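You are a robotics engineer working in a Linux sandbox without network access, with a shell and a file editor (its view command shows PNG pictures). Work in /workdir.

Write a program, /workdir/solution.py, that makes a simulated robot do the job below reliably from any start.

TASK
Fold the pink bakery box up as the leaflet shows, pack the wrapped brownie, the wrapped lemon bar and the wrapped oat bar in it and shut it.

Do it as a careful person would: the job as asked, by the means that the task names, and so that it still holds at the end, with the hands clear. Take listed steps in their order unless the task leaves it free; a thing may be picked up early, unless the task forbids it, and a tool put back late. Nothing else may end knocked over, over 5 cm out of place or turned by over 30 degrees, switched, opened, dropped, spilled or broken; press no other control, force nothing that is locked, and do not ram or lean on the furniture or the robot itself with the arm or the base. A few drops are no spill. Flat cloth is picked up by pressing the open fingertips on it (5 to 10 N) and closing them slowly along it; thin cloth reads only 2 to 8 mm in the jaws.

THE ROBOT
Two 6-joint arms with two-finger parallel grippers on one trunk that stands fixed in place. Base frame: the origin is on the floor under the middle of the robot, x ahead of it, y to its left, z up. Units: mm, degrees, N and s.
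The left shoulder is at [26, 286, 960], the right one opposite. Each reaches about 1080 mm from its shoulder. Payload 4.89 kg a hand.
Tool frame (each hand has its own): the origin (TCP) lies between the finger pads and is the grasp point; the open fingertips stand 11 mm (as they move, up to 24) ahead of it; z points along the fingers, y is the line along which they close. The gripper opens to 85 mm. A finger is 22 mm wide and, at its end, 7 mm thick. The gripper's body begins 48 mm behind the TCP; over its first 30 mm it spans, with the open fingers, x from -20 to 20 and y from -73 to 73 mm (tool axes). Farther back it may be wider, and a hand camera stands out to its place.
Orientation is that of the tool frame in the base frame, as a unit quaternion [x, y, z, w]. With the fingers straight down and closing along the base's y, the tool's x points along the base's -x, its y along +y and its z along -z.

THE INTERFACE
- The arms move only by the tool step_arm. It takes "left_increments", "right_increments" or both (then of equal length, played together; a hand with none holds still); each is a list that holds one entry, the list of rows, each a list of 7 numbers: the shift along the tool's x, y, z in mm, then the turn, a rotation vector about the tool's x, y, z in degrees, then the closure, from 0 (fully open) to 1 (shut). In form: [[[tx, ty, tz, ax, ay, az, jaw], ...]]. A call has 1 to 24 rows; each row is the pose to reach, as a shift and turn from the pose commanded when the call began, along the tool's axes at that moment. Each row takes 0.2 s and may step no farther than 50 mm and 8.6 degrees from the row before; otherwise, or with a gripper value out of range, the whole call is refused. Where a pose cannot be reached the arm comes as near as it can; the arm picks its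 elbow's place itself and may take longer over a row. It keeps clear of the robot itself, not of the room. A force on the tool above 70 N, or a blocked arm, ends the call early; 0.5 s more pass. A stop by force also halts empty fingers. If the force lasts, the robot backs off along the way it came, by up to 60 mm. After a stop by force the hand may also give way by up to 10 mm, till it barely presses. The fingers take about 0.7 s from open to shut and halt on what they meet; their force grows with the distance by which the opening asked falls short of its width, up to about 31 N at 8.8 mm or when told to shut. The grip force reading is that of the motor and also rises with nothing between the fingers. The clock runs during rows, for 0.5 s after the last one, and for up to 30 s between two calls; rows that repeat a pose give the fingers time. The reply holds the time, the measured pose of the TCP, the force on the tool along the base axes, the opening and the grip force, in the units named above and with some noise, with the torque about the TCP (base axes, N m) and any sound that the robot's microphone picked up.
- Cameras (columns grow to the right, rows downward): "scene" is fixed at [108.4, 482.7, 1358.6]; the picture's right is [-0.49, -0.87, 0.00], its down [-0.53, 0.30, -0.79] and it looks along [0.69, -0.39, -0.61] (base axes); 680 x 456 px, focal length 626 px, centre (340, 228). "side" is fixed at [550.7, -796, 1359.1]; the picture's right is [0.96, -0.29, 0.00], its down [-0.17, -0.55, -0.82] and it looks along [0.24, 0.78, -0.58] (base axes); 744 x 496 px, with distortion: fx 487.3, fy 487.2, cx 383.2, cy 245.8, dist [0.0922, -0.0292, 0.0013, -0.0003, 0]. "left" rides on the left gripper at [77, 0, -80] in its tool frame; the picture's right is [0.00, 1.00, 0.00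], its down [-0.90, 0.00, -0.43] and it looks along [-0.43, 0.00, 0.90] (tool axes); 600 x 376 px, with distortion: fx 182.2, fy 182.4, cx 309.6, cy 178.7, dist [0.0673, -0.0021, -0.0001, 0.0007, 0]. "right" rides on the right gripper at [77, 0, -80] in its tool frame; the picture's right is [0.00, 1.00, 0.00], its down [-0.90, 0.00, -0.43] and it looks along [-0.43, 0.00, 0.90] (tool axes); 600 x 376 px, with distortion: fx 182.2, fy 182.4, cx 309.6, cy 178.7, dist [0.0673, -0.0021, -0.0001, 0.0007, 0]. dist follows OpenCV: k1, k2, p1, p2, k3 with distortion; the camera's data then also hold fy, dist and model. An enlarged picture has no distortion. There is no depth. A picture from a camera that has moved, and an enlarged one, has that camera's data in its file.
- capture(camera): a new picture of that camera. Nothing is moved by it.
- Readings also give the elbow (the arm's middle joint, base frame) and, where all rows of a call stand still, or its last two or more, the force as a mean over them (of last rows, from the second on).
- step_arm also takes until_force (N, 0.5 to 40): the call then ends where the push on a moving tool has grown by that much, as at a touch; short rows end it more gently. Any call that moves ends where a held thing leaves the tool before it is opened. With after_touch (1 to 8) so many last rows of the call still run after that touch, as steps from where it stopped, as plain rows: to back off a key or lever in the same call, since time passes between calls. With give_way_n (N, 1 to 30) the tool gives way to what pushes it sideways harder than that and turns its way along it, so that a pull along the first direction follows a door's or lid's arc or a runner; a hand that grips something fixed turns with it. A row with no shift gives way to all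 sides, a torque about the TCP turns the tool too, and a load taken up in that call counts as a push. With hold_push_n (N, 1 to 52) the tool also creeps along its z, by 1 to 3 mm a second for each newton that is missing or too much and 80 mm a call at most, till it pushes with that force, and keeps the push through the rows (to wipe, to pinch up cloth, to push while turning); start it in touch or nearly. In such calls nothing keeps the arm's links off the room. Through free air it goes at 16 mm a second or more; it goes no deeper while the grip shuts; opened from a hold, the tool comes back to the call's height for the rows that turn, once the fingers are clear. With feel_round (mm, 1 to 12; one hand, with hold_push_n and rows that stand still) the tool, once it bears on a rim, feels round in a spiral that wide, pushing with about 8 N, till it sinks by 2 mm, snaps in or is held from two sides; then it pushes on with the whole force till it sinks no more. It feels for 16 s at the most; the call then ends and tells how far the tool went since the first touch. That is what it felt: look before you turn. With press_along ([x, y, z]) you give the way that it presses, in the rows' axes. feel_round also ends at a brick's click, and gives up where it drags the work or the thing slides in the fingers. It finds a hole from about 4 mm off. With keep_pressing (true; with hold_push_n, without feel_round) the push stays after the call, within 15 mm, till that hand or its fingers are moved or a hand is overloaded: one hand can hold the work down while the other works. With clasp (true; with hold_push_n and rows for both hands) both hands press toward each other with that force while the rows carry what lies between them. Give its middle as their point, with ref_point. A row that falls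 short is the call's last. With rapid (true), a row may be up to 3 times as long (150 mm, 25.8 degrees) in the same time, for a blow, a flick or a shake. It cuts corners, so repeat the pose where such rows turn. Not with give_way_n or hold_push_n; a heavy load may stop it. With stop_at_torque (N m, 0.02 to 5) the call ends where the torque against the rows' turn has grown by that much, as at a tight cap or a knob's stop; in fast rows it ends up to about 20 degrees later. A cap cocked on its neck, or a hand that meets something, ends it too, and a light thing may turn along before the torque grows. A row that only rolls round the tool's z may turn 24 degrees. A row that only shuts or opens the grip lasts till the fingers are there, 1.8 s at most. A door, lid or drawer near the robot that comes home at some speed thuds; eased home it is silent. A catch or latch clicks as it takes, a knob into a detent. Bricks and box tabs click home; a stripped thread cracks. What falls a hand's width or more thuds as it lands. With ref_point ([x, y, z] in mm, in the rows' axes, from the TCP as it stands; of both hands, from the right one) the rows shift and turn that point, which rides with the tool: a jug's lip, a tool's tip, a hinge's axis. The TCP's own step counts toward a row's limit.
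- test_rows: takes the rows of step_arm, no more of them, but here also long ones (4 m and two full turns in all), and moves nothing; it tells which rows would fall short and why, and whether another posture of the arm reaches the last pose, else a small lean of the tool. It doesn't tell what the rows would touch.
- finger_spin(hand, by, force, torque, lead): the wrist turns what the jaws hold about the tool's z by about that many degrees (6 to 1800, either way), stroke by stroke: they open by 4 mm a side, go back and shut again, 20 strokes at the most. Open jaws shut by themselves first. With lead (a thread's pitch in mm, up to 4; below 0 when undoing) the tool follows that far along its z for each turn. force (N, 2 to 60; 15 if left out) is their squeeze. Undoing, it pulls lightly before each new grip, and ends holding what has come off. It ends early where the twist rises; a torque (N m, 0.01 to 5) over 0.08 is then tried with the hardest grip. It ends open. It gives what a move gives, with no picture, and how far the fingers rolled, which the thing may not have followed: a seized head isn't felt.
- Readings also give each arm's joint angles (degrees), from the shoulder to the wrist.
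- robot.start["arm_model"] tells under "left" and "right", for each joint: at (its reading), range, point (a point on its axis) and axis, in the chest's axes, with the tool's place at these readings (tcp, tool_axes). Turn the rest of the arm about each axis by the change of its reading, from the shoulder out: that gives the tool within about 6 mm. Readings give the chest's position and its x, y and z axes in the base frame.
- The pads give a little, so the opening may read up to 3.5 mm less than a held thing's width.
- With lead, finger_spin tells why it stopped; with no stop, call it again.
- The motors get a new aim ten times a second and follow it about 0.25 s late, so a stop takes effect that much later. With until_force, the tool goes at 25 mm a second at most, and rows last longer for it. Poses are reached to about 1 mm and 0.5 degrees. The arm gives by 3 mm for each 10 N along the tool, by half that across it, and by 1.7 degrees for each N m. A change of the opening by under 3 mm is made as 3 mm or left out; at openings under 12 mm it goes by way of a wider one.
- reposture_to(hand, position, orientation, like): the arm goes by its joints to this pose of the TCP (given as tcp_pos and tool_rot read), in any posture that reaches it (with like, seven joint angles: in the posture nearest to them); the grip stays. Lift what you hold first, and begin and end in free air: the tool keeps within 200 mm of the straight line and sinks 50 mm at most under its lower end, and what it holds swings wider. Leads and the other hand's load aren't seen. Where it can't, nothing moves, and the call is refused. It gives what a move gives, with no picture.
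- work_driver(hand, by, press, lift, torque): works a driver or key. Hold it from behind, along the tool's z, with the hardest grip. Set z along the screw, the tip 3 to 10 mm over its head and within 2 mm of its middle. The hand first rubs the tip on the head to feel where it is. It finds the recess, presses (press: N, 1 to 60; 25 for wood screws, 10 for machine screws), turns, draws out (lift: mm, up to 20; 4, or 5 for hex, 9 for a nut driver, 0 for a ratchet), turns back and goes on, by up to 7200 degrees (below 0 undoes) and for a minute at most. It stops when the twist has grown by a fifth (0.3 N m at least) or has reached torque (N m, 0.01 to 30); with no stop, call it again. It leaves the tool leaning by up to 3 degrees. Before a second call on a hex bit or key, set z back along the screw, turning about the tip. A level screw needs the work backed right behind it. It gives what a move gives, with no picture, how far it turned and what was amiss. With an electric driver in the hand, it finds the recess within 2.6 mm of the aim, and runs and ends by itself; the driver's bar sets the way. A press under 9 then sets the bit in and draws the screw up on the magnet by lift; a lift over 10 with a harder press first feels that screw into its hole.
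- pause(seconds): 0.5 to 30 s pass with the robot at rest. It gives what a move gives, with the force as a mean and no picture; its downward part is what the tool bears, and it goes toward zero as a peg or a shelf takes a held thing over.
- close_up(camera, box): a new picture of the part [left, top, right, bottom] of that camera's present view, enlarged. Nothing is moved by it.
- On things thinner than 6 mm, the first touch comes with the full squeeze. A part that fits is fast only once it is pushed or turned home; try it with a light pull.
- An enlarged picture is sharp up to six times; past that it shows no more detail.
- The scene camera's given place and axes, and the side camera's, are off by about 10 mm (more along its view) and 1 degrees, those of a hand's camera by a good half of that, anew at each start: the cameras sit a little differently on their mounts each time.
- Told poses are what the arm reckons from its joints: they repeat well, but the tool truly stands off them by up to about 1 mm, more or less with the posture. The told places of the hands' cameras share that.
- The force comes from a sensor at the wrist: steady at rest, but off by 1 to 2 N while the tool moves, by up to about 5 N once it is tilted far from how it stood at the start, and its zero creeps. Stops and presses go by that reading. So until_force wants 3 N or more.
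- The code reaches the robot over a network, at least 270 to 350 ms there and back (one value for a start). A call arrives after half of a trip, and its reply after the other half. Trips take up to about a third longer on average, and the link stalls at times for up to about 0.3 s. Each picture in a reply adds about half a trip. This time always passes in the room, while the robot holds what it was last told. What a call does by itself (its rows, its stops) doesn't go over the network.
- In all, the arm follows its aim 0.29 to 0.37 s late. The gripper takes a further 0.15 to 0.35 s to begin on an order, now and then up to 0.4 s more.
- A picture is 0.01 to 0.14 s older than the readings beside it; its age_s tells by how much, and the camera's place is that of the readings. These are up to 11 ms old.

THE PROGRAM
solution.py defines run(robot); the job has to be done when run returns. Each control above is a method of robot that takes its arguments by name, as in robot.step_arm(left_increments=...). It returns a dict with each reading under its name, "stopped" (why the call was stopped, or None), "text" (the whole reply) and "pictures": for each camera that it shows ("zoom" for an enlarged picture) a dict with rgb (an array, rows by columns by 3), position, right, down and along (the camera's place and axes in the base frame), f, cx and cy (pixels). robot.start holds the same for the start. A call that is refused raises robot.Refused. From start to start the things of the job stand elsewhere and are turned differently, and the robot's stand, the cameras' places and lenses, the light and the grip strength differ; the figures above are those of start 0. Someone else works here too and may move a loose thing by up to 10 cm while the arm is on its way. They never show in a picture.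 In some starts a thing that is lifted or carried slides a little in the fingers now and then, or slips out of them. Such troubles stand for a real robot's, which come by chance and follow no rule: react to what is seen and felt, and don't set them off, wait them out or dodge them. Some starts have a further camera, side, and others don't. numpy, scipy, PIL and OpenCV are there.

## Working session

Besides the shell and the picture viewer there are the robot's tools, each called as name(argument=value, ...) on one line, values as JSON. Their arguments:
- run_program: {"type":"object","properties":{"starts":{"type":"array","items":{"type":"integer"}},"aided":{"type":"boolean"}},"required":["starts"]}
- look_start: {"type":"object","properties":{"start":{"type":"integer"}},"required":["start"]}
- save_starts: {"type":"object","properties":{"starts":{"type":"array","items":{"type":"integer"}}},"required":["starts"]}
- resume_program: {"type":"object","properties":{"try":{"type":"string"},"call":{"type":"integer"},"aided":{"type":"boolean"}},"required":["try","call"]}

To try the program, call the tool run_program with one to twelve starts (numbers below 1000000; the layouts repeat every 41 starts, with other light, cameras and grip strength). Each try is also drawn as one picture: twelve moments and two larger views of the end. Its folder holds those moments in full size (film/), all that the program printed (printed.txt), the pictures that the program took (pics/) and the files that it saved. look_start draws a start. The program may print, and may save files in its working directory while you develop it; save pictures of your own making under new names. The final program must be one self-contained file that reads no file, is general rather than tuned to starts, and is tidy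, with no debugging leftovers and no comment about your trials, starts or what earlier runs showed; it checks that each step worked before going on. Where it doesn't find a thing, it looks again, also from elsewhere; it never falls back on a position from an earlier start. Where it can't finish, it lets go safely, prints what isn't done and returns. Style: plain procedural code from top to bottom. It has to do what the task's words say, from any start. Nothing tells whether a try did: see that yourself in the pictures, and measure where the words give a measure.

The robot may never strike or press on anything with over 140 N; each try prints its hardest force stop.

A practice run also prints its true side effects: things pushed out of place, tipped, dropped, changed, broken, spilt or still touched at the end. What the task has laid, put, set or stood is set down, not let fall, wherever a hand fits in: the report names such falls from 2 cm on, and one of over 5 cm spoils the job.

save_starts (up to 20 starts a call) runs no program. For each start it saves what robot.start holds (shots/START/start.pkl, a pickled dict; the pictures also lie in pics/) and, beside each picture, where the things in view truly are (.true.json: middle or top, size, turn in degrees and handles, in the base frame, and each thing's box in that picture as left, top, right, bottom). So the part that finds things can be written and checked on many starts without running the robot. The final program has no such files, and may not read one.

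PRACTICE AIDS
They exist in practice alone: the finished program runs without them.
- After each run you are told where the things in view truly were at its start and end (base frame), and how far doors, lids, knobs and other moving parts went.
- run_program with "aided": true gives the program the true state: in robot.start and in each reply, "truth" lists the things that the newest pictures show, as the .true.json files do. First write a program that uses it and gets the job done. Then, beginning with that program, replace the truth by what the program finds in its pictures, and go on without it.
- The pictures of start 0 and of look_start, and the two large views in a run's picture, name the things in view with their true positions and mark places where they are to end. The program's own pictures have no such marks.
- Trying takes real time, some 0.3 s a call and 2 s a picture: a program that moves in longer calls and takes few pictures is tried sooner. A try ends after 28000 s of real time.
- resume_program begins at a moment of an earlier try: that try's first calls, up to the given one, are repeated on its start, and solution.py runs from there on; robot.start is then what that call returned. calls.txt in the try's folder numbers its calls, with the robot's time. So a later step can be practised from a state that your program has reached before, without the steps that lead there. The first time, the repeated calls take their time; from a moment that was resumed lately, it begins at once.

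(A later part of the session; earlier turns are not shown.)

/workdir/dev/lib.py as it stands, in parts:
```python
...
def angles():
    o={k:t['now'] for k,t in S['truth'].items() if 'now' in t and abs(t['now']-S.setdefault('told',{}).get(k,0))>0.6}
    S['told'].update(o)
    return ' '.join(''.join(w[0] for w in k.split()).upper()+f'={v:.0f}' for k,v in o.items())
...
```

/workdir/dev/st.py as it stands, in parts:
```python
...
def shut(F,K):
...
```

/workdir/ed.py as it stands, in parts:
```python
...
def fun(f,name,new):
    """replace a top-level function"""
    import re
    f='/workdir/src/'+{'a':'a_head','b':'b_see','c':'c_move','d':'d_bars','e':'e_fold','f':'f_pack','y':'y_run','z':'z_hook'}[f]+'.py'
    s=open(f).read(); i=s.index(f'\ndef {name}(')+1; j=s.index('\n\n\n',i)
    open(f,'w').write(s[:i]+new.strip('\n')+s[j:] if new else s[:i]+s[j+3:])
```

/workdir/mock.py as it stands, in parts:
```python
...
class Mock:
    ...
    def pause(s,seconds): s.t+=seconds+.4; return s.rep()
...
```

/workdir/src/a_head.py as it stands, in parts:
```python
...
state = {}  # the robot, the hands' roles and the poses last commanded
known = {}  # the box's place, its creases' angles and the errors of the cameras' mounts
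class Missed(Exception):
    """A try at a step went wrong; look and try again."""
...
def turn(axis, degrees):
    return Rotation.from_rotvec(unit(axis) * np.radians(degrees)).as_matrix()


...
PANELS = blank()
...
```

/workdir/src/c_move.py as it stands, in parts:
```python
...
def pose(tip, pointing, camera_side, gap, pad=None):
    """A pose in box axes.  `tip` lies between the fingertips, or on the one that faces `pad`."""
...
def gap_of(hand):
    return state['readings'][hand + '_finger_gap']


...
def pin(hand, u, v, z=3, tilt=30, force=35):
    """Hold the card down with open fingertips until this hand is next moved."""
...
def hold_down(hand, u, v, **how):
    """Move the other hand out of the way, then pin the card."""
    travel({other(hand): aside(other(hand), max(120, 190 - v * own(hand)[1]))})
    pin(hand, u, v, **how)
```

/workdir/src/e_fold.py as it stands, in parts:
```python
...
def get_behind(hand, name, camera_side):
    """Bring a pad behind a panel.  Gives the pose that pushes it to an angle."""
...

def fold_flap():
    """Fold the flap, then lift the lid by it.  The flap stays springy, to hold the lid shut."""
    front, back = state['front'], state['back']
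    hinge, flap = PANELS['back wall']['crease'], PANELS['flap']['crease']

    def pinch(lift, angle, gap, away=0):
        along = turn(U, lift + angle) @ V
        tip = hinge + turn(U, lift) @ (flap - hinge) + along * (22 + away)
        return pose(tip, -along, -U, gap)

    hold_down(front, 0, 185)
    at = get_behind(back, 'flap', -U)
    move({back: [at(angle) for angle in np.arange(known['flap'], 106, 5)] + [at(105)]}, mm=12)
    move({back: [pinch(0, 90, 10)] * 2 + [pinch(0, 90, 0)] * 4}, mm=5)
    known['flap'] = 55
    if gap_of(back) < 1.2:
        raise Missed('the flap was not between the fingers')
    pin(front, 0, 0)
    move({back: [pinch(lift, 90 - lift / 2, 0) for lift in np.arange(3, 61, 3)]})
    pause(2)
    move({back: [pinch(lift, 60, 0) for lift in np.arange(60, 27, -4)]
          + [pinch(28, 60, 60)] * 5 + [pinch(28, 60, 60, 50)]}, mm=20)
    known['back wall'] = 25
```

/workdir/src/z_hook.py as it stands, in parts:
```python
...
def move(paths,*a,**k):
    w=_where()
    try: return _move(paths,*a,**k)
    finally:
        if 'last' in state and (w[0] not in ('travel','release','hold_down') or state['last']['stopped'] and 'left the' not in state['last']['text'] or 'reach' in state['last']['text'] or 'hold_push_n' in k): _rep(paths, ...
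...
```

```bash
cd /workdir; cat src/f_pack.py src/y_run.py src/z_hook.py dev/r.py mk.sh mkr.py ed.py
```

```text
# ---------------------------------------------------------------- packing and shutting

def bar_lies_at(pic, u):
    """Is the pink floor covered where a bar should lie?"""
    across, along = np.meshgrid(np.arange(-10, 11, 2), np.arange(-32, 33, 2))
    points = to_world(np.dstack([u + across, along, np.full(along.shape, 21)]))
    return sample(pic['pink'], project(pic, points)).mean() < -0.5


def pack_bar(u):
    """Lay a bar on the box's floor at this distance from its middle, pointing at the lid."""
    bar = min(state['bars'], key=lambda bar: np.linalg.norm(bar[:2] - box_place()[:2]))
    hand, grip = pick_up(bar)
    state['bars'] = [b for b in state['bars'] if b is not bar]
    goal = pose((u, 0, 8), -Z, own(hand), 40)[:2] + (grip[2],)
    travel({other(hand): aside(other(hand), 470)})
    carry(hand, goal, None)
    set_down(hand, goal, 45)


def spread_bars():
    """Open the fingers between the two packed bars, to make room for the third."""
    at = lambda z, gap: pose((0, 0, z), -Z, -V, gap)
    hand = state['front']
    travel({hand: at(32, 0)})
    if move({hand: [at(9, 0)]}, mm=3, until_force=3.5):
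        raise Missed('there is no gap between the packed bars')
    move({hand: [at(9, gap) for gap in np.linspace(7, 44, 9)] + [at(9, 44)] * 3
          + [at(9, 36)] * 3 + [at(80, 36)]}, mm=25)


def pack():
    for u in (33, -33, 0):
        for _ in range(4):
            count = len(state['bars'])
            try:
                if u == 0:
                    spread_bars()
                pack_bar(u)
            except Missed as reason:
                let_go(reason)
            if bar_lies_at(look(['back wall']), u):
                break
            find_loose_bars(count)
        else:
            raise Stuck('a bar could not be laid in the box')


def shut_lid():
    """The back hand brings the lid up and over; the front hand guides the flap in."""
    front, back = state['front'], state['back']
    hinge, top = PANELS['back wall']['crease'], vec(0, 86.6, 54.5)

    def push(hinge, radius, angle, clearance, tilt, gap):
        tip = arc(hinge, V, radius, angle) + arc(0, V, 0, angle) / 1.5 * clearance
        return pose(tip, lean(V, tilt), -U, gap, V)

    def raising(angle):
        return push(hinge, np.interp(angle, (45, 90), (193, 135)), angle, 5, 45, 0)

    def closing(angle):
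        v = arc(top, V, 80, 90 + angle)[1]
        room = min(1, (88.3 + np.interp(angle, (45, 62), (8, 0)) - v) / 85)
        return push(top, 80, 90 + angle, np.interp(angle, (0, 45), (4, -0.5)),
                    min(45, np.degrees(np.arccos(room))), 85)

    guiding = lean(-V, 12)
    guide = lambda tip: pose(tip, guiding, -V, 0)
    flap = top + turn(U, 90 + 65) @ (163.1 * V)
    sweep = [guide(arc(flap, V, 44.3, 155 + angle) + 14 * guiding - 11 * turn(U, 12) @ V)
             for angle in np.arange(40, 101, 5)]

    hold_down(front, 0, -75, z=58, tilt=45, force=20)
    start = max(6, known['back wall'] - 10)
    travel({back: pose(arc(hinge, V, 250, start), lean(V, 45), -U, 0)})
    move({back: [raising(angle) for angle in np.arange(start, 90, 6)] + [raising(90)]
          + [closing(0)] * 3 + [closing(angle) for angle in np.arange(5, 56, 5)]}, mm=15)
    known.update({'back wall': 90, 'lid': 50})
    release([front])
    waiting = shifted(sweep[0], -25 * box_frame()[1] @ V)
    move({front: [shifted(state[front], -40 * box_frame()[1] @ V), waiting]})
    move({back: [closing(angle) for angle in np.arange(58, 71, 3)]})
    move({front: sweep + [guide((0, -84, 62)), guide((0, -84, 55.5))]}, mm=6)
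    move({back: [closing(angle) for angle in np.arange(71, 83.1, 1.5)]})
    move({front: [guide((0, -92, 66)), guide((0, -110, 90))]}, mm=10)
    move({back: [closing(angle) for angle in np.arange(84, 93.1, 1.5)]})
    known.update({'lid': 90, 'flap': 90})
    on_lid = lambda z: pose((0, -52, z), lean(-V, 20), -V, 0)
    move({front: [on_lid(90), on_lid(72)]}, mm=15)
    move({front: [on_lid(55)]}, mm=2)
    pause(10)
    move({hand: [shifted(state[hand], 6 * Z)] for hand in HANDS}, mm=2)
    move({hand: [shifted(state[hand], 70 * Z)] for hand in HANDS}, mm=20)


# ---------------------------------------------------------------- the job

def begin(robot):
    state.update(robot=robot, readings=dict(robot.start), mirror=1, clicks=0, carrying=None,
                 pressing=set(), stood=False)
    known.update(dict.fromkeys([*PANELS, *mount('left'), *mount('right')], 0.0))
    known.update(zip(PLACE, work_place()))
    for hand in HANDS:
        state[hand] = None, None, gap_of(hand)
        state[hand] = measured(hand)


def fold(step, creases, done):
    """Repeat a step until a look at the named creases shows that it is done."""
    for _ in range(3):
        if not known['lid'] and known['flap'] < 35:
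            arrange(1)
        try:
            step()
        except Missed as reason:
            let_go(reason)
        look(creases)
        if done():
            return
    raise Stuck('three tries failed')


def stand(least, *names):
    return lambda: all(known[name] >= least for name in names)


def find_things():
    find_loose_bars(3, find_blank())
    arrange(0.5)


def run(robot):
    sides, wings = ['near side', 'far side'], ['near wing', 'far wing']
    ears = [name for name in PANELS if name.endswith('ear')]
    steps = [
        ('find the things and make room', find_things),
        ('fold the sides', fold, fold_sides, sides, stand(72, *sides)),
        ('fold the ears', fold, fold_ears, [], stand(60, *ears)),
        ('lock the front wall', fold, fold_front, ['front wall'], stand(80, 'front wall')),
        ('stand the back wall up', fold, crease_back_wall, ['back wall', 'flap'],
         lambda: state['stood']),
        ('fold the wings', fold, fold_wings, ['back wall', *wings], stand(75, *wings)),
        ('fold the flap', fold, fold_flap, ['back wall', 'flap'],
         lambda: known['back wall'] >= 12 and known['flap'] >= 35),
        ('pack the bars', pack),
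        ('shut the lid', fold, shut_lid, ['lid'], stand(84, 'lid')),
    ]
    begin(robot)
    for index, (_, action, *arguments) in enumerate(steps):
        try:
            action(*arguments)
        except (Stuck, Missed, robot.Refused) as reason:
            let_go(reason)
            print('Not done:', ', '.join(step[0] for step in steps[index:]))
            return
    print('The box is folded, packed and shut.')




# ================================================================ DEV HOOK
from PIL import Image
import pickle
TR={}; TOLD={}
import builtins
def log(*a):
    with open('log.txt','a') as f: builtins.print(*a,file=f)
def print(*a):
    log('>>>',*a); builtins.print(*a)
def _truth(r):
    for t in r.get('truth') or []: TR[t['name'].replace('pink bakery box ','')]=dict(t,t=r.get('time'))
def _angles():
    o={k:t['now'] for k,t in TR.items() if 'now' in t and abs(t['now']-TOLD.get(k,0))>1.2}
    TOLD.update(o)
    return ' '.join(''.join(w[0] for w in k.split()).upper()+f'={v:.0f}' for k,v in o.items())
def _extra(r):
    s=' | '.join(l for l in r['text'].split('\n') if not l.startswith(('time','left_','right_','chest','left joints','right joints')))
    return s.replace('the force on the tool changed by as much as was asked','touch').replace('the held thing left the tool; the commanded pose is now the measured one','LEFT')[:state.get('w',60)]
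import sys
def _where():
    f=sys._getframe(2); n=[]
    while f and len(n)<4: n.append(f.f_code.co_name); f=f.f_back
    return [x for x in n if x not in ('move','_move','press','<genexpr>')][:2]
_note,_move,_capture,_fit,_pause=note,move,capture,fit_box,pause
def note(r):
    _truth(r); state['last']=r; return _note(r)
def _rep(hs,w,goal=None):
    r=state['last']; s=f"[{state['robot']._n} {r['time']:.0f}s {w[0]}]"
    for h in hs:
        s+=f" {h[0].upper()}{np.round(tip_of(h),1).tolist()}".replace(', ',',')
        if goal and goal[h][-1][0] is not None:
            e=measured(h)[0]-goal[h][-1][0]
            if np.abs(e).max()>2: s+=f" e={np.round(e@box_frame()[1]).astype(int).tolist()}".replace(', ',',')
        s+=f" F={np.round(force_on(h),1).tolist()} g={gap_of(h)}/{r.get(h+'_grasp_force')}".replace(', ',',')
    log(s,_extra(r),_angles())
def move(paths,*a,**k):
    w=_where()
    try: return _move(paths,*a,**k)
    finally:
        if 'last' in state and (w[0] not in ('travel','release','hold_down') or state['last']['stopped'] and 'left the' not in state['last']['text'] or 'reach' in state['last']['text'] or 'hold_push_n' in k): _rep(paths,w,paths)
def pause(s):
    _pause(s); _rep(HANDS,['pause'])
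NP=[0]
def capture(hand):
    r=state['robot'].capture(camera=hand); _truth(r); NP[0]+=1
    p=r['pictures'][hand]; pickle.dump((p,hand,dict(known),state['mirror'],r.get('truth'),_where()),open(f'c{NP[0]:02d}.pkl','wb'))
    return dict(classify(p,hand),n=NP[0])
def true_place():
    b=TR.get('pink bakery box')
    if not b: return None
    c=vec(*b['centre']); a=known['heading']+wrap(b['yaw']+90-known['heading'],180)
    return vec(c[0],c[1],a)
def fit_box(pics,names):
    q=_fit(pics,names); t=true_place()
    cr={n:round(known[n]) for n in names if n in PANELS}
    log(f"fit#{[p['n'] for p in pics]} q={q:.2f} {np.round(box_place(),1).tolist()} err={None if t is None else np.round(box_place()-t,1).tolist()}",cr or '',np.round([known[n] for n in names if ' shift ' in n or ' turn ' in n],1).tolist() or '',_angles())
    p=pics[-1]; im=cv2.resize(p['rgb'],None,fx=2,fy=2,interpolation=cv2.INTER_CUBIC)
    for o in box_outlines(p): cv2.polylines(im,[np.round((o*2+.5)*8).astype(np.int32)],True,(0,255,0),1,cv2.LINE_AA,3)
    Image.fromarray(im).save(f"f{p['n']:02d}.jpg",quality=85)
    return q
_find=find_bars
def find_bars(pic,*a):
    bars=_find(pic,*a); T=[np.r_[t['centre'][:2],t['yaw']] for n,t in TR.items() if n.startswith('wrapped')]
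    o=''
    for b in bars:
        o+=f' {np.round(b).astype(int).tolist()}'
        if T:
            e=min(T,key=lambda t:np.hypot(*(t-b)[:2])); o+=f"e({b[0]-e[0]:.0f},{b[1]-e[1]:.0f},{wrap(b[2]-e[2],180):.0f})"
    log(f"bars#{pic['n']}",o); return bars
def snap(name,at=(0,0,30),size=400,cam='side'):
    rb=state['robot']; c=state.setdefault('cams',{}).get(cam) or rb.start.get('pictures',{}).get(cam)
    if c is None: c=rb.capture(camera=cam)['pictures'][cam]
    state['cams'][cam]=c
    d=to_world(at)-c['position']; z=d@c['along']
    u=c['cx']+c['f']*(d@c['right'])/z; v=c['cy']+c['f']*(d@c['down'])/z; w=size/2*c['f']/z
    H,W=c['rgb'].shape[:2]
    try: r=rb.close_up(camera=cam,box=[int(max(0,u-w)),int(max(0,v-w*.67)),int(min(W,u+w)),int(min(H,v+w*.67))])
    except Exception as e: log('snap',e); return
    _truth(r); NP[0]+=1; Image.fromarray(r['pictures']['zoom']['rgb']).save(f"s{NP[0]:02d}_{name}.png"); log('snap',name,_angles())
def true_bars():
    log('true bars',{n.split()[1]:(np.round(to_box(t['centre'])).tolist(),round(wrap(t['yaw']-known['heading'],180)),t.get('tilt')) for n,t in TR.items() if n.startswith('wrapped')})
_sc=search_crease
def search_crease(pic,name):
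    _sc(pic,name)
    if _where()[0]=='crease_back_wall': log('crease',name,known[name])
def _wrapstage(name):
    f=globals()[name]
    def g(*a,**k):
        log(f"=== {name} at call {state['robot']._n} t={state['readings']['time']:.0f}")
        pickle.dump((dict(known),{k:v for k,v in state.items() if k not in('robot','survey','last','readings','cams')}),open(f"st{state['robot']._n}.pkl",'wb'))
        try: return f(*a,**k)
        finally:
            try: snap(name,(0,60,30),560,'side' if 'side' in state['robot'].start.get('pictures',{}) else 'scene')
            except Exception as e: log('snap failed',e)
    globals()[name]=g
for _n in 'fold_sides fold_ears fold_front crease_back_wall fold_wings fold_flap pack shut_lid'.split(): _wrapstage(_n)
_holds=holds_bar
def holds_bar(*a):
    r=_holds(*a); log('holds',r); true_bars(); return r

def run(robot):
    robot.start.setdefault('arm_model',{'left': {'at': [15.69, 10.29, 0.0, 102.42, 112.57, 89.91, 15.94], 'range': [[-170.0, 170.0], [-95.0, 112.0], [0.0, 0.0], [2.0, 164.0], [-66.0, 273.0], [-170.0, 170.0], [-175.0, 175.0]], 'point': [[60.0, 420.0, 0.0], [22.7, 287.1, 0.0], [22.7, 287.1, 0.0], [131.2, 392.7, 418.2], [479.3, 294.9, 266.8], [445.0, 172.7, 266.8], [541.0, 145.5, 166.6]], 'axis': [[0.0, 0.0, -1.0], [0.2705, 0.9627, 0.0], [0.0, 0.0, 0.0], [0.2705, 0.9627, 0.0], [-0.2705, -0.9627, 0.0], [0.9627, -0.2705, -0.0024], [0.0027, 0.0009, 1.0]], 'slides': [False, False, False, False, False, False, False], 'tcp': [540.6, 145.4, 24.6], 'tool_axes': [[-1.0, -0.0044, 0.0027], [-0.0044, 1.0, -0.0009], [-0.0027, -0.0009, -1.0]]}, 'right': {'at': [-12.39, 18.15, 0.0, 89.15, 107.3, 90.0, -12.4], 'range': [[-170.0, 170.0], [-95.0, 112.0], [0.0, 0.0], [2.0, 164.0], [-66.0, 273.0], [-170.0, 170.0], [-175.0, 175.0]], 'point':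 [[60.0, -420.0, 0.0], [89.6, -285.2, 0.0], [89.6, -285.2, 0.0], [190.8, -441.6, 403.8], [556.4, -521.9, 287.2], [583.6, -397.9, 287.2], [681.3, -419.3, 187.2]], 'axis': [[0.0, 0.0, 1.0], [0.2146, 0.9767, 0.0], [0.0, 0.0, 0.0], [0.2146, 0.9767, 0.0], [-0.2146, -0.9767, 0.0], [-0.9767, 0.2146, 0.0], [0.0, 0.0, -1.0]], 'slides': [False, False, False, False, False, False, False], 'tcp': [681.3, -419.3, 45.2], 'tool_axes': [[-1.0, -0.0001, 0.0], [-0.0001, 1.0, 0.0], [0.0, 0.0, -1.0]]}})
    begin(robot); _truth(robot.start)
    k,s=pickle.loads(b'\x80\x04\x95\x02\x06\x00\x00\x00\x00\x00\x00}\x94(\x8c\x04base\x94G\x00\x00\x00\x00\x00\x00\x00\x00\x8c\nfront wall\x94G\x00\x00\x00\x00\x00\x00\x00\x00\x8c\x08wall top\x94G\x00\x00\x00\x00\x00\x00\x00\x00\x8c\ninner wall\x94G\x00\x00\x00\x00\x00\x00\x00\x00\x8c\tback wall\x94G\x00\x00\x00\x00\x00\x00\x00\x00\x8c\x03lid\x94G\x00\x00\x00\x00\x00\x00\x00\x00\x8c\x04flap\x94G\x00\x00\x00\x00\x00\x00\x00\x00\x8c\tnear side\x94\x8c\x16numpy._core.multiarray\x94\x8c\x06scalar\x94\x93\x94\x8c\x05numpy\x94\x8c\x05dtype\x94\x93\x94\x8c\x02f8\x94\x89\x88\x87\x94R\x94(K\x03\x8c\x01<\x94NNNJ\xff\xff\xff\xffJ\xff\xff\xff\xffK\x00t\x94bC\x08\x80\xad\x18\x90`cT@\x94\x86\x94R\x94\x8c\tnear wing\x94G\x00\x00\x00\x00\x00\x00\x00\x00\x8c\x0enear front ear\x94KW\x8c\rnear back ear\x94KW\x8c\x08far side\x94h\x0bh\x11C\x08[\x1e\xc6\xff\x9c\xb6S@\x94\x86\x94R\x94\x8c\x08far wing\x94G\x00\x00\x00\x00\x00\x00\x00\x00\x8c\rfar front ear\x94KW\x8c\x0cfar back ear\x94KW\x8c\x0cleft shift x\x94h\x0bh\x11C\x08\x0c\xfd\xed\xa1\x1c~\x05\xc0\x94\x86\x94R\x94\x8c\x0cleft shift y\x94h\x0bh\x11C\x08\x07\x03\x91JI\xc0\x17@\x94\x86\x94R\x94\x8c\x0cleft shift z\x94h\x0bh\x11C\x08\xdd\x08\x16t\x93\x0e\x1b@\x94\x86\x94R\x94\x8c\x0bleft turn x\x94h\x0bh\x11C\x08J\x83\xab\x82\x8e\xcf\xd0?\x94\x86\x94R\x94\x8c\x0bleft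 turn y\x94h\x0bh\x11C\x08\x93\xae\x82 \x13?\xc8?\x94\x86\x94R\x94\x8c\x0bleft turn z\x94h\x0bh\x11C\x08f\xd0\x1e\xbcGR\xd5?\x94\x86\x94R\x94\x8c\rright shift x\x94h\x0bh\x11C\x08\xb7(\xc0#\x0f\x87\xfc\xbf\x94\x86\x94R\x94\x8c\rright shift y\x94h\x0bh\x11C\x08\x9c\x15&)NR\x01@\x94\x86\x94R\x94\x8c\rright shift z\x94h\x0bh\x11C\x08\xdfC\x07`R\xf5\x15@\x94\x86\x94R\x94\x8c\x0cright turn x\x94h\x0bh\x11C\x08aT\xe3\xeb=\x1f\xe0?\x94\x86\x94R\x94\x8c\x0cright turn y\x94h\x0bh\x11C\x08FV\x8c\xa2\x94\xf9\xb3\xbf\x94\x86\x94R\x94\x8c\x0cright turn z\x94h\x0bh\x11C\x08,\xa77\xa8\xf0\xcd\xb0\xbf\x94\x86\x94R\x94\x8c\x01x\x94h\x0bh\x11C\x08\x97@:\xd0\xa1\x11\x86@\x94\x86\x94R\x94\x8c\x01y\x94h\x0bh\x11C\x08\x1b\x91\x15\xf1HpZ\xc0\x94\x86\x94R\x94\x8c\x07heading\x94h\x0bh\x11C\x08Aq\xb1\xd7\xb5\xebV@\x94\x86\x94R\x94u}\x94(\x8c\x06mirror\x94K\x01\x8c\x06clicks\x94K\x00\x8c\x08carrying\x94N\x8c\x08pressing\x94\x8f\x94\x8c\x05stood\x94\x89\x8c\x04left\x94h\t\x8c\x0c_reconstruct\x94\x93\x94h\x0c\x8c\x07ndarray\x94\x93\x94K\x00\x85\x94C\x01b\x94\x87\x94R\x94(K\x01K\x03\x85\x94h\x0e\x8c\x02f8\x94\x89\x88\x87\x94R\x94(K\x03h\x12NNNJ\xff\xff\xff\xffJ\xff\xff\xff\xffK\x00t\x94b\x89C\x18\x00\x00\x00\x00\x00\xa0\x84@`\x8e\xa7"\xdc\xc5v@\x96\x1eo1|b\x8e@\x94t\x94bhfhhK\x00\x85\x94hj\x87\x94R\x94(K\x01K\x03K\x03\x86\x94hp\x89CH{\x8a\x7fk\xe8\xbf\x96\xbc\xe9\xff\xff\xff\xff\xff\xef?\xe1l\xc3j\xea\xd8~<\xeb\xff\xff\xff\xff\xff\xef?t\x8a\x7fk\xe8\xbf\x96\xbc\xe5\xac\xbd\r\xc9\xd3\x8c<\xe9\xac\xbd\r\xc9\xd3\x8c\xbc\xd1l\xc3j\xea\xd8~\xbc\xce\xff\xff\xff\xff\xff\xef\xbf\x94t\x94bK-\x87\x94\x8c\x05right\x94hfhhK\x00\x85\x94hj\x87\x94R\x94(K\x01K\x03\x85\x94hp\x89C\x18\xb9\x86,\xbe\xca\x9c\x86@\xc8l\x08\x06m\xd4K\xc0\x00?\xbf\x9fRJ\x8f@\x94t\x94bhfhhK\x00\x85\x94hj\x87\x94R\x94(K\x01K\x03K\x03\x86\x94hp\x89CH\x01\x00\x00\x00\x00\x00\xf0\xbf4\xeaKL@\xbbq\xbc\xb9\xeeI2\xec2\x90\xbc9\xeaKL@\xbbq<\x01\x00\x00\x00\x00\x00\xf0?\x8a\xb9K\x98Q\xdb\x90<\xb9\xeeI2\xec2\x90\xbc\x8a\xb9K\x98Q\xdb\x90\xbc\x01\x00\x00\x00\x00\x00\xf0\xbf\x94t\x94bKU\x87\x94\x8c\x04back\x94hd\x8c\x05front\x94h{\x8c\x04bars\x94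]\x94(hfhhK\x00\x85\x94hj\x87\x94R\x94(K\x01K\x03\x85\x94hp\x89C\x18\x00\x00\x00\x00\x008\x8d@\x00\x00\x00\x00\x00\xd0v@\x00\x00\x00\x00\x00\x00L@\x94t\x94bhfhhK\x00\x85\x94hj\x87\x94R\x94(K\x01K\x03\x85\x94hp\x89C\x18\x00\x00\x00\x00\x00\x10\x87@\x00\x00\x00\x00\x00\xc0y\xc0\x00\x00\x00\x00\x00\x80e@\x94t\x94bhfhhK\x00\x85\x94hj\x87\x94R\x94(K\x01K\x03\x85\x94hp\x89C\x18\x00\x00\x00\x00\x00 \x8c@\x00\x00\x00\x00\x00@w\xc0\x00\x00\x00\x00\x00\x00\x00\x00\x94t\x94beu\x86\x94.')
    known.update(k); state.update(s)
    fold_front(); look(['front wall'])
    crease_back_wall(); look(['back wall','flap'])
#!/bin/bash
# mk.sh dev : main + hook + dev/r.py ; mk.sh hook : main + hook ; mk.sh : main only
cd /workdir
case "$1" in
dev) cat src/[a-y]_*.py src/z_hook.py dev/r.py > solution.py;;
hook) cat src/[a-y]_*.py src/z_hook.py > solution.py;;
*) cat src/[a-y]_*.py > solution.py;;
esac
python3 -m py_compile solution.py
# mkr.py try call 'code'  -> dev/r.py
import pickle,sys,numpy as np
tr,call,code=sys.argv[1:4]
k,s=pickle.load(open(f'runs/{tr}/st{call}.pkl','rb'))
st=pickle.load(open('shots/3/start.pkl','rb'))
body='\n'.join('    '+l for l in code.split('\n'))
open('dev/r.py','w').write(f'''
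def run(robot):
    robot.start.setdefault('arm_model',{st['arm_model']!r})
    begin(robot); _truth(robot.start)
    k,s=pickle.loads({pickle.dumps((k,s))!r})
    known.update(k); state.update(s)
{body}
''')
def sub(f,a,b):
    f='/workdir/src/'+{'a':'a_head','b':'b_see','c':'c_move','d':'d_bars','e':'e_fold','f':'f_pack','y':'y_run','z':'z_hook'}[f]+'.py'
    s=open(f).read(); assert s.count(a)==1,(f,a,s.count(a)); open(f,'w').write(s.replace(a,b))
def fun(f,name,new):
    """replace a top-level function"""
    import re
    f='/workdir/src/'+{'a':'a_head','b':'b_see','c':'c_move','d':'d_bars','e':'e_fold','f':'f_pack','y':'y_run','z':'z_hook'}[f]+'.py'
    s=open(f).read(); i=s.index(f'\ndef {name}(')+1; j=s.index('\n\n\n',i)
    open(f,'w').write(s[:i]+new.strip('\n')+s[j:] if new else s[:i]+s[j+3:])
```

resume_program(try="029_start24", call=143, aided=true)

```text
start 24: the program crashed; ended at 401 s after 3 calls; force stops 0; side effects: none; picture: runs/030_start24/film.png
truly, at the start (base frame, mm): pink bakery box middle [774.0, -93.0, 741.0], turned 10.0 degrees; wrapped brownie middle [736.0, -413.0, 749.0], turned 174.0 degrees; pink bakery box inside top [774.0, -91.0, 743.0], turned 10.0 degrees; wrapped lemon bar middle [913.0, -370.0, 749.0], turned -176.0 degrees; wrapped oat bar middle [994.0, 361.0, 749.0], turned 56.0 degrees; pink bakery box left lid wing middle [631.0, 111.0, 741.0], turned to 0.0 degrees (shut 90.0, open 0.0); pink bakery box left back ear middle [639.0, -1.0, 741.0], turned to 0.0 degrees (shut 90.0, open 0.0); pink bakery box lid middle [737.0, 126.0, 741.0], turned to 0.0 degrees (shut 90.0, open 0.0); pink bakery box left front ear middle [677.0, -223.0, 741.0], turned to -0.0 degrees (shut 90.0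, open 0.0); pink bakery box lid flap middle [720.0, 228.0, 741.0], turned to 0.0 degrees (shut 90.0, open 0.0); pink bakery box back wall middle [755.0, 19.0, 741.0], turned to -0.0 degrees (shut 90.0, open 0.0); pink bakery box left side middle [658.0, -112.0, 741.0], turned to 0.0 degrees (shut 90.0, open 0.0); pink bakery box right lid wing middle [843.0, 147.0, 741.0], turned to 0.0 degrees (shut 90.0, open 0.0); pink bakery box inner wall middle [803.0, -263.0, 741.0], turned to -0.0 degrees (shut 90.0, open 0.0); pink bakery box wall top middle [798.0, -234.0, 741.0], turned to -0.0 degrees (shut 90.0, open 0.0); pink bakery box front wall middle [793.0, -204.0, 741.0], turned to -0.0 degrees (shut 90.0, open 0.0)
truly, at the end (base frame, mm): pink bakery box middle [706.0, -106.0, 742.0], turned 2.0 degrees; wrapped brownie middle [736.0, -413.0, 749.0], turned 174.0 degrees; pink bakery box inside top [706.0, -105.0, 743.0], turned 2.0 degrees; wrapped lemon bar middle [913.0, -370.0, 749.0], turned -176.0 degrees; wrapped oat bar middle [932.0, 361.0, 749.0], turned 56.0 degrees; pink bakery box right front ear middle [775.0, -191.0, 772.0], turned to 83.7 degrees (shut 90.0, open 0.0); pink bakery box inner wall middle [711.0, -279.0, 742.0], turned to -0.0 degrees (shut 90.0, open 0.0); pink bakery box wall top middle [710.0, -250.0, 742.0], turned to 0.4 degrees (shut 90.0, open 0.0); pink bakery box lid flap middle [696.0, 218.0, 742.0], turned to 0.0 degrees (shut 90.0, open 0.0); pink bakery box front wall middle [709.0, -220.0, 742.0], turned to -0.0 degrees (shut 90.0, open 0.0); pink bakery box right side middle [801.0, -104.0, 768.0], turned to 81.8 degrees (shut 90.0, open 0.0); pink bakery box left front ear middle [641.0, -195.0, 772.0], turned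 to 84.0 degrees (shut 90.0, open 0.0); pink bakery box lid middle [699.0, 115.0, 741.0], turned to 0.0 degrees (shut 90.0, open 0.0); pink bakery box left lid wing middle [591.0, 115.0, 742.0], turned to 0.1 degrees (shut 90.0, open 0.0); pink bakery box right lid wing middle [807.0, 121.0, 742.0], turned to 0.1 degrees (shut 90.0, open 0.0); pink bakery box right back ear middle [770.0, -18.0, 772.0], turned to 83.2 degrees (shut 90.0, open 0.0)
truly, parts that move: pink bakery box left lid wing turns from 90 (shut) to 0 (open) degrees: 0 at the start, 0 to 0.1 on the way, 0.1 at the end; pink bakery box left back ear turns from 90 (shut) to 0 (open) degrees: 0 at the start, -2.3 to 143.8 on the way, 83.9 at the end; pink bakery box lid turns from 90 (shut) to 0 (open) degrees: 0 at the start, 0 to 0 on the way, 0 at the end; pink bakery box left front ear turns from 90 (shut) to 0 (open) degrees: -0 at the start, -2.4 to 144.3 on the way, 84 at the end; pink bakery box lid flap turns from 90 (shut) to 0 (open) degrees: 0 at the start, 0 to 0 on the way, 0 at the end; pink bakery box back wall turns from 90 (shut) to 0 (open) degrees: -0 at the start, -0.1 to -0 on the way, -0 at the end; pink bakery box left side turns from 90 (shut) to 0 (open) degrees: 0 at the start, 0 to 135.6 on the way, 80.5 at the end; pink bakery box right lid wing turns from 90 (shut) to 0 (open) degrees: 0 at the start, 0 to 0.1 on the way, 0.1 at the end
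Traceback (most recent call last):
  File "solution.py", line 1324, in run
    fold_front(); look(['front wall'])
    ~~~~~~~~~~^^
  File "solution.py", line 1309, in g
    try: return f(*a,**k)
                ~^^^^^^^^
  File "solution.py", line 994, in fold_front
    hold_down(back, 0, 20)
    ~~~~~~~~~^^^^^^^^^^^^^
  File "solution.py", line 524, in hold_down
    travel({other(hand): aside(other(hand), max(120, 190 - v * own(hand)[1]))})
    ~~~~~~^^^^^^^^^^^^^^^^^^^^^^^^^^^^^^^^^^^^^^^^^^^^^^^^^^^^^^^^^^^^^^^^^^^^^
  File "solution.py", line 502, in travel
    move(paths, **pace)
    ~~~~^^^^^^^^^^^^^^^
  File "solution.py", line 1256, in move
    try: return _move(paths,*a,**k)
                ~~~~~^^^^^^^^^^^^^^
  File "solution.py", line 449, in move
    raise Missed('a pose is out of reach')
<run_path>.Missed: a pose is out of reach
```

```bash
cd /workdir; cat runs/030_start24/log.txt; cat runs/030_start24/calls.txt | tail -8; sed -n 138,148p runs/029_start24/calls.txt | cut -c1-200; grep -n "===" runs/029_start24/log.txt
```

```text
=== fold_front at call 1 t=396
[2 400s travel] R[149.2,-231.0,183.5] e=[201,-62,-27] F=[-0.2,-0.1,-0.4] g=45.2/0.1 right hand out of reach, approached as far as the arm can: r LFE=84 RFE=84 LS=80 RS=82 LBE=84 RBE=83
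snap fold_front 
139 385.8 s step_arm
140 387.2 s step_arm
141 391.3 s step_arm
142 391.8 s capture
143 396.0 s step_arm
144 400.0 s step_arm
145 400.4 s capture
146 401.0 s close_up
138 383.8 s close_up
139 385.8 s step_arm
140 387.2 s step_arm
141 391.3 s step_arm
142 391.8 s capture
143 396.0 s step_arm
144 400.0 s step_arm
145 402.3 s step_arm
146 404.7 s step_arm
147 409.9 s step_arm
148 412.4 s step_arm
39:=== fold_sides at call 60 t=122
67:=== fold_ears at call 102 t=251
91:=== fold_front at call 143 t=391
121:=== fold_front at call 183 t=512
```

resume_program(try="029_start24", call=142, aided=true)

```text
start 24: the program ran to its end; ended at 584 s after 67 calls; force stops 0; side effects: none; picture: runs/031_start24/film.png
truly, at the start (base frame, mm): pink bakery box middle [774.0, -93.0, 741.0], turned 10.0 degrees; wrapped brownie middle [736.0, -413.0, 749.0], turned 174.0 degrees; pink bakery box inside top [774.0, -91.0, 743.0], turned 10.0 degrees; wrapped lemon bar middle [913.0, -370.0, 749.0], turned -176.0 degrees; wrapped oat bar middle [994.0, 361.0, 749.0], turned 56.0 degrees; pink bakery box left lid wing middle [631.0, 111.0, 741.0], turned to 0.0 degrees (shut 90.0, open 0.0); pink bakery box left back ear middle [639.0, -1.0, 741.0], turned to 0.0 degrees (shut 90.0, open 0.0); pink bakery box lid middle [737.0, 126.0, 741.0], turned to 0.0 degrees (shut 90.0, open 0.0); pink bakery box left front ear middle [677.0, -223.0, 741.0], turned to -0.0 degrees (shut 90.0, open 0.0); pink bakery box lid flap middle [720.0, 228.0, 741.0], turned to 0.0 degrees (shut 90.0, open 0.0); pink bakery box back wall middle [755.0, 19.0, 741.0], turned to -0.0 degrees (shut 90.0, open 0.0); pink bakery box left side middle [658.0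, -112.0, 741.0], turned to 0.0 degrees (shut 90.0, open 0.0); pink bakery box right lid wing middle [843.0, 147.0, 741.0], turned to 0.0 degrees (shut 90.0, open 0.0); pink bakery box inner wall middle [803.0, -263.0, 741.0], turned to -0.0 degrees (shut 90.0, open 0.0); pink bakery box wall top middle [798.0, -234.0, 741.0], turned to -0.0 degrees (shut 90.0, open 0.0); pink bakery box front wall middle [793.0, -204.0, 741.0], turned to -0.0 degrees (shut 90.0, open 0.0)
truly, at the end (base frame, mm): pink bakery box middle [710.0, -109.0, 741.0], turned 0.0 degrees; wrapped brownie middle [736.0, -413.0, 749.0], turned 174.0 degrees; pink bakery box inside top [710.0, -107.0, 743.0], turned 0.0 degrees; wrapped lemon bar middle [913.0, -370.0, 749.0], turned -176.0 degrees; wrapped oat bar middle [932.0, 361.0, 749.0], turned 56.0 degrees; pink bakery box right back ear middle [772.0, -22.0, 768.0], turned to 83.2 degrees (shut 90.0, open 0.0); pink bakery box wall top middle [711.0, -193.0, 794.0], turned to 93.1 degrees (shut 90.0, open 0.0); pink bakery box right side middle [802.0, -109.0, 768.0], turned to 89.5 degrees (shut 90.0, open 0.0); pink bakery box left back ear middle [647.0, -23.0, 768.0], turned to 83.9 degrees (shut 90.0, open 0.0); pink bakery box lid flap middle [708.0, 213.0, 768.0], turned to 18.9 degrees (shut 90.0, open 0.0); pink bakery box left side middle [618.0, -110.0, 768.0], turned to 89.7 degrees (shut 90.0, open 0.0); pink bakery box back wall middle [709.0, 4.0, 742.0], turned to 1.7 degrees (shut 90.0, open 0.0); pink bakery box inner wall middle [710.0, -189.0, 768.0], turned to 86.1 degrees (shut 90.0, open 0.0); pink bakery box front wall middle [711.0, -196.0, 768.0], turned to 89.5 degrees (shut 90.0, open 0.0); pink bakery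 box right front ear middle [773.0, -192.0, 768.0], turned to 89.6 degrees (shut 90.0, open 0.0); pink bakery box left front ear middle [648.0, -193.0, 768.0], turned to 89.6 degrees (shut 90.0, open 0.0)
truly, parts that move: pink bakery box left lid wing turns from 90 (shut) to 0 (open) degrees: 0 at the start, 0 to 0.1 on the way, 0.1 at the end; pink bakery box left back ear turns from 90 (shut) to 0 (open) degrees: 0 at the start, -2.3 to 143.8 on the way, 83.9 at the end; pink bakery box lid turns from 90 (shut) to 0 (open) degrees: 0 at the start, -0.7 to 9.3 on the way, 3.8 at the end; pink bakery box left front ear turns from 90 (shut) to 0 (open) degrees: -0 at the start, -2.4 to 144.3 on the way, 89.6 at the end; pink bakery box lid flap turns from 90 (shut) to 0 (open) degrees: 0 at the start, 0 to 38.5 on the way, 18.9 at the end; pink bakery box back wall turns from 90 (shut) to 0 (open) degrees: -0 at the start, -1.8 to 26.1 on the way, 1.7 at the end; pink bakery box left side turns from 90 (shut) to 0 (open) degrees: 0 at the start, 0 to 135.6 on the way, 89.7 at the end; pink bakery box right lid wing turns from 90 (shut) to 0 (open) degrees: 0 at the start, 0 to 0.1 on the way, 0.1 at the end
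```

```bash
cd /workdir; cat runs/031_start24/log.txt | cut -c1-230; ls runs/031_start24
```

```text
=== fold_front at call 1 t=392
[4 402s pin] L[0.3,19.7,8.6] F=[-0.4,-0.4,0.3] g=44.8/0.0  RBE=83 LBE=84 RS=82 LS=80 RFE=84 LFE=84
[5 405s pin] L[1.3,19.3,7.2] F=[-5.2,3.7,34.1] g=47.9/8.1  
[7 413s pry] R[0.2,-182.1,2.5] e=[0,0,5] F=[-0.7,0.8,1.1] g=44.5/0.1 stopped in row 8 (right hand): touch; the commanded pose now 
[8 414s pry] R[0.3,-181.2,2.7] F=[1.0,-0.3,1.1] g=44.8/0.4  
[9 417s pry] R[-0.5,-175.1,2.6] e=[0,-9,1] F=[-0.9,-1.3,1.5] g=45.2/0.7 stopped in row 9 (right hand): touch; the commanded pose now 
[10 419s pry] R[-0.4,-174.2,2.3] e=[0,-3,0] F=[-2.5,-8.9,1.0] g=46.4/4.2  
[12 427s pry] R[0.3,-159.5,54.2] F=[0.2,0.3,-0.4] g=44.8/0.2  WT=14
[13 429s raise_front_wall] R[-0.2,-182.2,4.5] F=[-0.1,-0.1,0.5] g=44.8/0.0  
[14 434s raise_front_wall] R[-0.1,-54.5,92.9] F=[0.3,-1.0,2.3] g=45.2/1.1  RFE=86 LFE=86 FW=75 WT=39 IW=11
[15 437s raise_front_wall] R[-0.1,-164.3,116.4] F=[0.9,-0.0,-0.6] g=44.8/0.1  RFE=84 LFE=84 FW=36 WT=19 IW=1
[18 452s roll_front_wall] R[0.4,-75.4,34.0] e=[0,8,18] F=[-6.1,16.0,37.6] g=27.7/21.7  RS=84 LS=84 RFE=89 LFE=89 FW=89 WT=31 IW=108
[19 455s lock_front_wall] R[0.5,-80.7,24.3] e=[0,2,5] F=[-1.2,3.6,12.4] g=16.3/6.2  RS=87 LS=87 WT=52 IW=114
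[21 460s lock_front_wall] R[-33.3,-82.4,18.5] F=[3.1,5.2,0.4] g=15.2/2.0  FW=90 WT=50 IW=122
[25 469s lock_front_wall] L[47.8,-82.4,58.8] e=[0,0,11] F=[-0.3,-0.2,1.6] g=0.0/15.4 stopped in row 9 (left hand): touch; the commanded pose now  IW=121
[26 471s lock_front_wall] L[48.4,-83.0,57.9] F=[-6.3,2.4,21.8] g=0.0/15.0  WT=53 IW=118
[27 474s lock_front_wall] R[-33.7,-85.2,18.2] F=[3.6,-3.3,-1.0] g=9.1/23.7  WT=60 IW=120
[28 477s lock_front_wall] L[49.0,-82.4,57.0] F=[-9.8,7.5,41.6] g=0.0/15.4  WT=61 IW=118
[29 479s lock_front_wall] R[-33.1,-85.3,17.8] e=[2,-2,7] F=[3.8,-4.8,10.2] g=9.5/23.8  WT=66 IW=114
[30 482s lock_front_wall] R[-35.2,-83.5,14.7] F=[0.5,1.0,-1.4] g=17.1/0.5 heard: click, click RS=90 LS=90 BW=-2 WT=94 IW=87
[32 486s lock_front_wall] R[-64.1,-83.5,81.3] F=[0.3,1.4,-1.2] g=28.5/0.0  BW=-0
snap fold_front 
fit#[2] q=0.95 [711.4, -108.6, 91.0] err=[2.4, 0.4, -0.0]   
fit#[2] q=0.95 [711.3, -108.2, 90.9] err=[2.3, 0.8, -0.1] {'front wall': 89}  
=== crease_back_wall at call 36 t=492
[39 501s pin] R[0.5,185.0,8.3] F=[1.6,-0.2,-0.8] g=45.2/0.1  
[40 504s pin] R[1.4,185.4,6.9] F=[-2.5,-2.0,35.9] g=48.3/8.8  
[42 511s pry] L[0.7,332.3,2.3] e=[1,0,4] F=[0.2,-0.4,1.1] g=45.2/0.2 stopped in row 9 (left hand): touch; the commanded pose now  
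[43 512s pry] L[0.0,332.5,2.5] F=[0.2,-0.7,1.6] g=45.2/0.3  
[44 516s pry] L[-0.3,323.7,2.0] e=[0,6,0] F=[-1.2,3.0,1.5] g=45.6/1.6 stopped in row 11 (left hand): touch; the commanded pose now 
[45 518s pry] L[-0.1,322.2,1.7] e=[0,4,-1] F=[-0.9,13.2,2.1] g=47.9/7.2  
[47 526s pry] L[0.9,315.3,43.2] F=[0.4,-0.9,-0.9] g=45.2/0.1  LF=18
[51 534s pin] R[0.2,-0.2,8.2] F=[1.4,0.1,2.1] g=44.5/0.0  
[52 536s pin] R[1.4,0.1,6.9] F=[-2.5,1.2,34.6] g=47.9/6.8  
[54 540s get_behind] L[0.7,332.0,3.1] F=[-0.0,-0.8,0.1] g=45.2/0.0  
[55 542s crease_back_wall] L[0.9,313.1,22.3] F=[0.6,4.6,0.1] g=46.0/2.7  LF=38
[57 552s crease_back_wall] L[0.7,50.2,248.2] F=[0.3,-0.2,0.0] g=55.1/0.0  BW=5 LF=26 L=9
crease back wall 4
[59 556s crease_back_wall] L[0.1,291.1,128.9] F=[-0.3,-0.6,-0.4] g=55.1/0.1  LF=19
[61 565s pin] L[1.2,229.7,8.0] F=[-1.2,-0.1,2.6] g=45.6/0.9  L=-0
[62 568s pin] L[1.5,229.6,7.6] F=[-2.2,-0.9,14.1] g=46.0/2.4  
[63 574s pause] L[1.5,229.6,7.6] F=[-2.8,-1.2,14.1] g=46.0/2.0 R[1.8,-0.3,6.9] F=[-1.5,0.8,33.4] g=47.9/8.0  
snap crease_back_wall 
fit#[5] q=0.58 [712.1, -108.6, 90.1] err=[2.1, 0.4, 0.1]   BW=2 L=4
fit#[5] q=0.94 [711.9, -108.2, 90.8] err=[1.9, 0.8, 0.8] {'back wall': 4, 'flap': 25}  
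c02.pkl
c03.pkl
c05.pkl
calls.txt
f02.jpg
f05.jpg
film
film.png
log.txt
pics
printed.txt
s01_fold_front.png
s04_crease_back_wall.png
solution.py
st1.pkl
st36.pkl
```

```bash
cd /workdir; cat > /tmp/e1.py <<'EOF'
from ed import *
fun('e','crease_back_wall','''
def on_flap(lift, angle, gap, away=0, inward=0):
    """The fingers round the flap, with the lid lifted and the flap folded by these angles."""
    hinge, flap = PANELS['back wall']['crease'], PANELS['flap']['crease']
    folded = turn(U, lift + angle)
    tip = hinge + turn(U, lift) @ (flap - hinge) + folded @ (0, 22 + away, inward)
    return pose(tip, -folded @ V, -U, gap)


def take_flap(pushed, angle):
    """Push the flap up and pinch it at this angle; the other hand then holds the base down."""
    front, back = state['front'], state['back']
    hold_down(front, 0, 185)
    at = get_behind(back, 'flap', -U)
    move({back: [at(a) for a in np.arange(known['flap'], pushed, 5)] + [at(pushed)] * 2}, mm=12)
    move({back: [on_flap(0, angle, gap, inward=gap / 2 - 3)
                 for gap in np.linspace(state[back][2], 8, 5)] + [on_flap(0, angle, 0)] * 5}, mm=5)
    known['flap'] = 0.55 * pushed
    if gap_of(back) < 1.2:
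        raise Missed('the flap was not between the fingers')
    pin(front, 0, 0)


def stand_back_wall():
    """Stand the back wall up with the lid, then lay both back to get at the lid's flaps."""
    back = state['back']
    take_flap(55, 55)
    path = [on_flap(lift, 55 - lift / 2, 0) for lift in np.arange(1, 89, 3)]
    move({back: path})
    state['stood'] = gap_of(back) > 1.2
    move({back: path[::-1]})
    pause(6)
    move({back: [on_flap(4, 45, 0), on_flap(8, 38, 0)] + [on_flap(8, 38, 30)] * 4
          + [on_flap(8, 38, 30, 50)]}, mm=20)
    known['back wall'] = 10
''')
s=open('src/e_fold.py').read()
i=s.index('def fold_flap():')
s=s[:i]+'''def fold_flap():
    """Fold the flap, then lift the lid by it.  The flap stays springy, to hold the lid shut."""
    back = state['back']
    take_flap(105, 90)
    move({back: [on_flap(lift, 90 - lift / 2, 0) for lift in np.arange(3, 61, 3)]})
    pause(2)
    move({back: [on_flap(lift, 60, 0) for lift in np.arange(60, 27, -4)]
          + [on_flap(28, 60, 60)] * 5 + [on_flap(28, 60, 60, 50)]}, mm=20)
    known['back wall'] = 25


'''
open('src/e_fold.py','w').write(s)
for f in ('src/y_run.py','src/z_hook.py'):
    s=open(f).read().replace('crease_back_wall','stand_back_wall'); open(f,'w').write(s)
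EOF
PYTHONPATH=/workdir python3 /tmp/e1.py; tail -5 runs/031_start24/calls.txt; grep -n " 49[0-3]\.[0-9] s" runs/031_start24/calls.txt
python3 mkr.py 031_start24 36 "stand_back_wall(); look(['back wall','flap'])
fold_wings(); look(['back wall','near wing','far wing'])
fold_flap(); look(['back wall','flap'])
pack()
shut_lid(); look(['lid'])"; ./mk.sh dev; cat mock.py | head -40
```

```text
205 575.0 s close_up
206 576.7 s step_arm
207 578.1 s step_arm
208 583.1 s step_arm
209 583.5 s capture
176:176 491.9 s step_arm
177:177 492.3 s capture
import glob,pickle,sys,numpy as np
src=''.join(open(f).read() for f in sorted(glob.glob('src/[a-y]_*.py')))
exec(src)
class Mock:
    class Refused(Exception): pass
    def __init__(s):
        s.start=pickle.load(open('shots/14/start.pkl','rb')); s.t=0; s.n=0
        s.p={h:(vec(*s.start[h+'_tcp_pos']),Rotation.from_quat(s.start[h+'_tool_rot']).as_matrix(),85.) for h in HANDS}
    def rep(s,stop=None):
        r={'time':s.t,'stopped':stop,'text':stop or ''}
        for h in HANDS:
            r[h+'_tcp_pos']=s.p[h][0]; r[h+'_tool_rot']=Rotation.from_matrix(s.p[h][1]).as_quat(); r[h+'_finger_gap']=max(3,s.p[h][2]); r[h+'_contact_force']=[0,0,0]
        return r
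    def pause(s,seconds): s.t+=seconds+.4; return s.rep()
    def step_arm(s,**k):
        s.n+=1
        for h in HANDS:
            if h+'_increments' in k:
                rows=np.array(k[h+'_increments'][0]); assert len(rows)<=24
                d=np.diff(np.vstack([np.zeros(7),rows]),axis=0); assert np.linalg.norm(d[:,:3],axis=1).max()<=50
                R=Rotation.from_rotvec(np.vstack([np.zeros(3),rows[:,3:6]]),degrees=True)
                assert np.degrees((R[:-1].inv()*R[1:]).magnitude()).max()<=8.6
                p,T,g=s.p[h]; r=rows[len(rows)*2//3] if 'until_force' in k and TOUCH[0] else rows[-1]
                s.p[h]=(p+T@r[:3],T@Rotation.from_rotvec(r[3:6],degrees=True).as_matrix(),85*(1-r[6])); n=len(rows)
        s.t+=n*.2+.9
        return s.rep('touch as was asked' if 'until_force' in k and TOUCH[0] else None)
TOUCH=[True]
for m in (1,-1):
    rb=Mock(); begin(rb); state['mirror']=m; state['back'],state['front']=HANDS[::m]; known.update(zip(PLACE,work_place()))
    def hover_over(bar,hand): travel({hand:bar_grip(bar,0,85,40)})
    def holds_bar(*a): return True
    def capture(*a): pass
    def search_crease(*a): pass
    state['bars']=[vec(700,450,20),vec(700,-450,50),vec(800,-400,100)]
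    for f in (fold_sides,fold_ears,fold_front,crease_back_wall,fold_wings,fold_flap,lambda:pack_bar(33),spread_bars,shut_lid):
        t,n=rb.t,rb.n; TOUCH[0]=f.__name__ not in('<lambda>','spread_bars')
        f(); travel({state['front']: view(state['front'],50, 0, 250), state['back']: aside(state['back'], 470)})
        print(f.__name__,round(rb.t-t),rb.n-n,end='; ')
    print()
```

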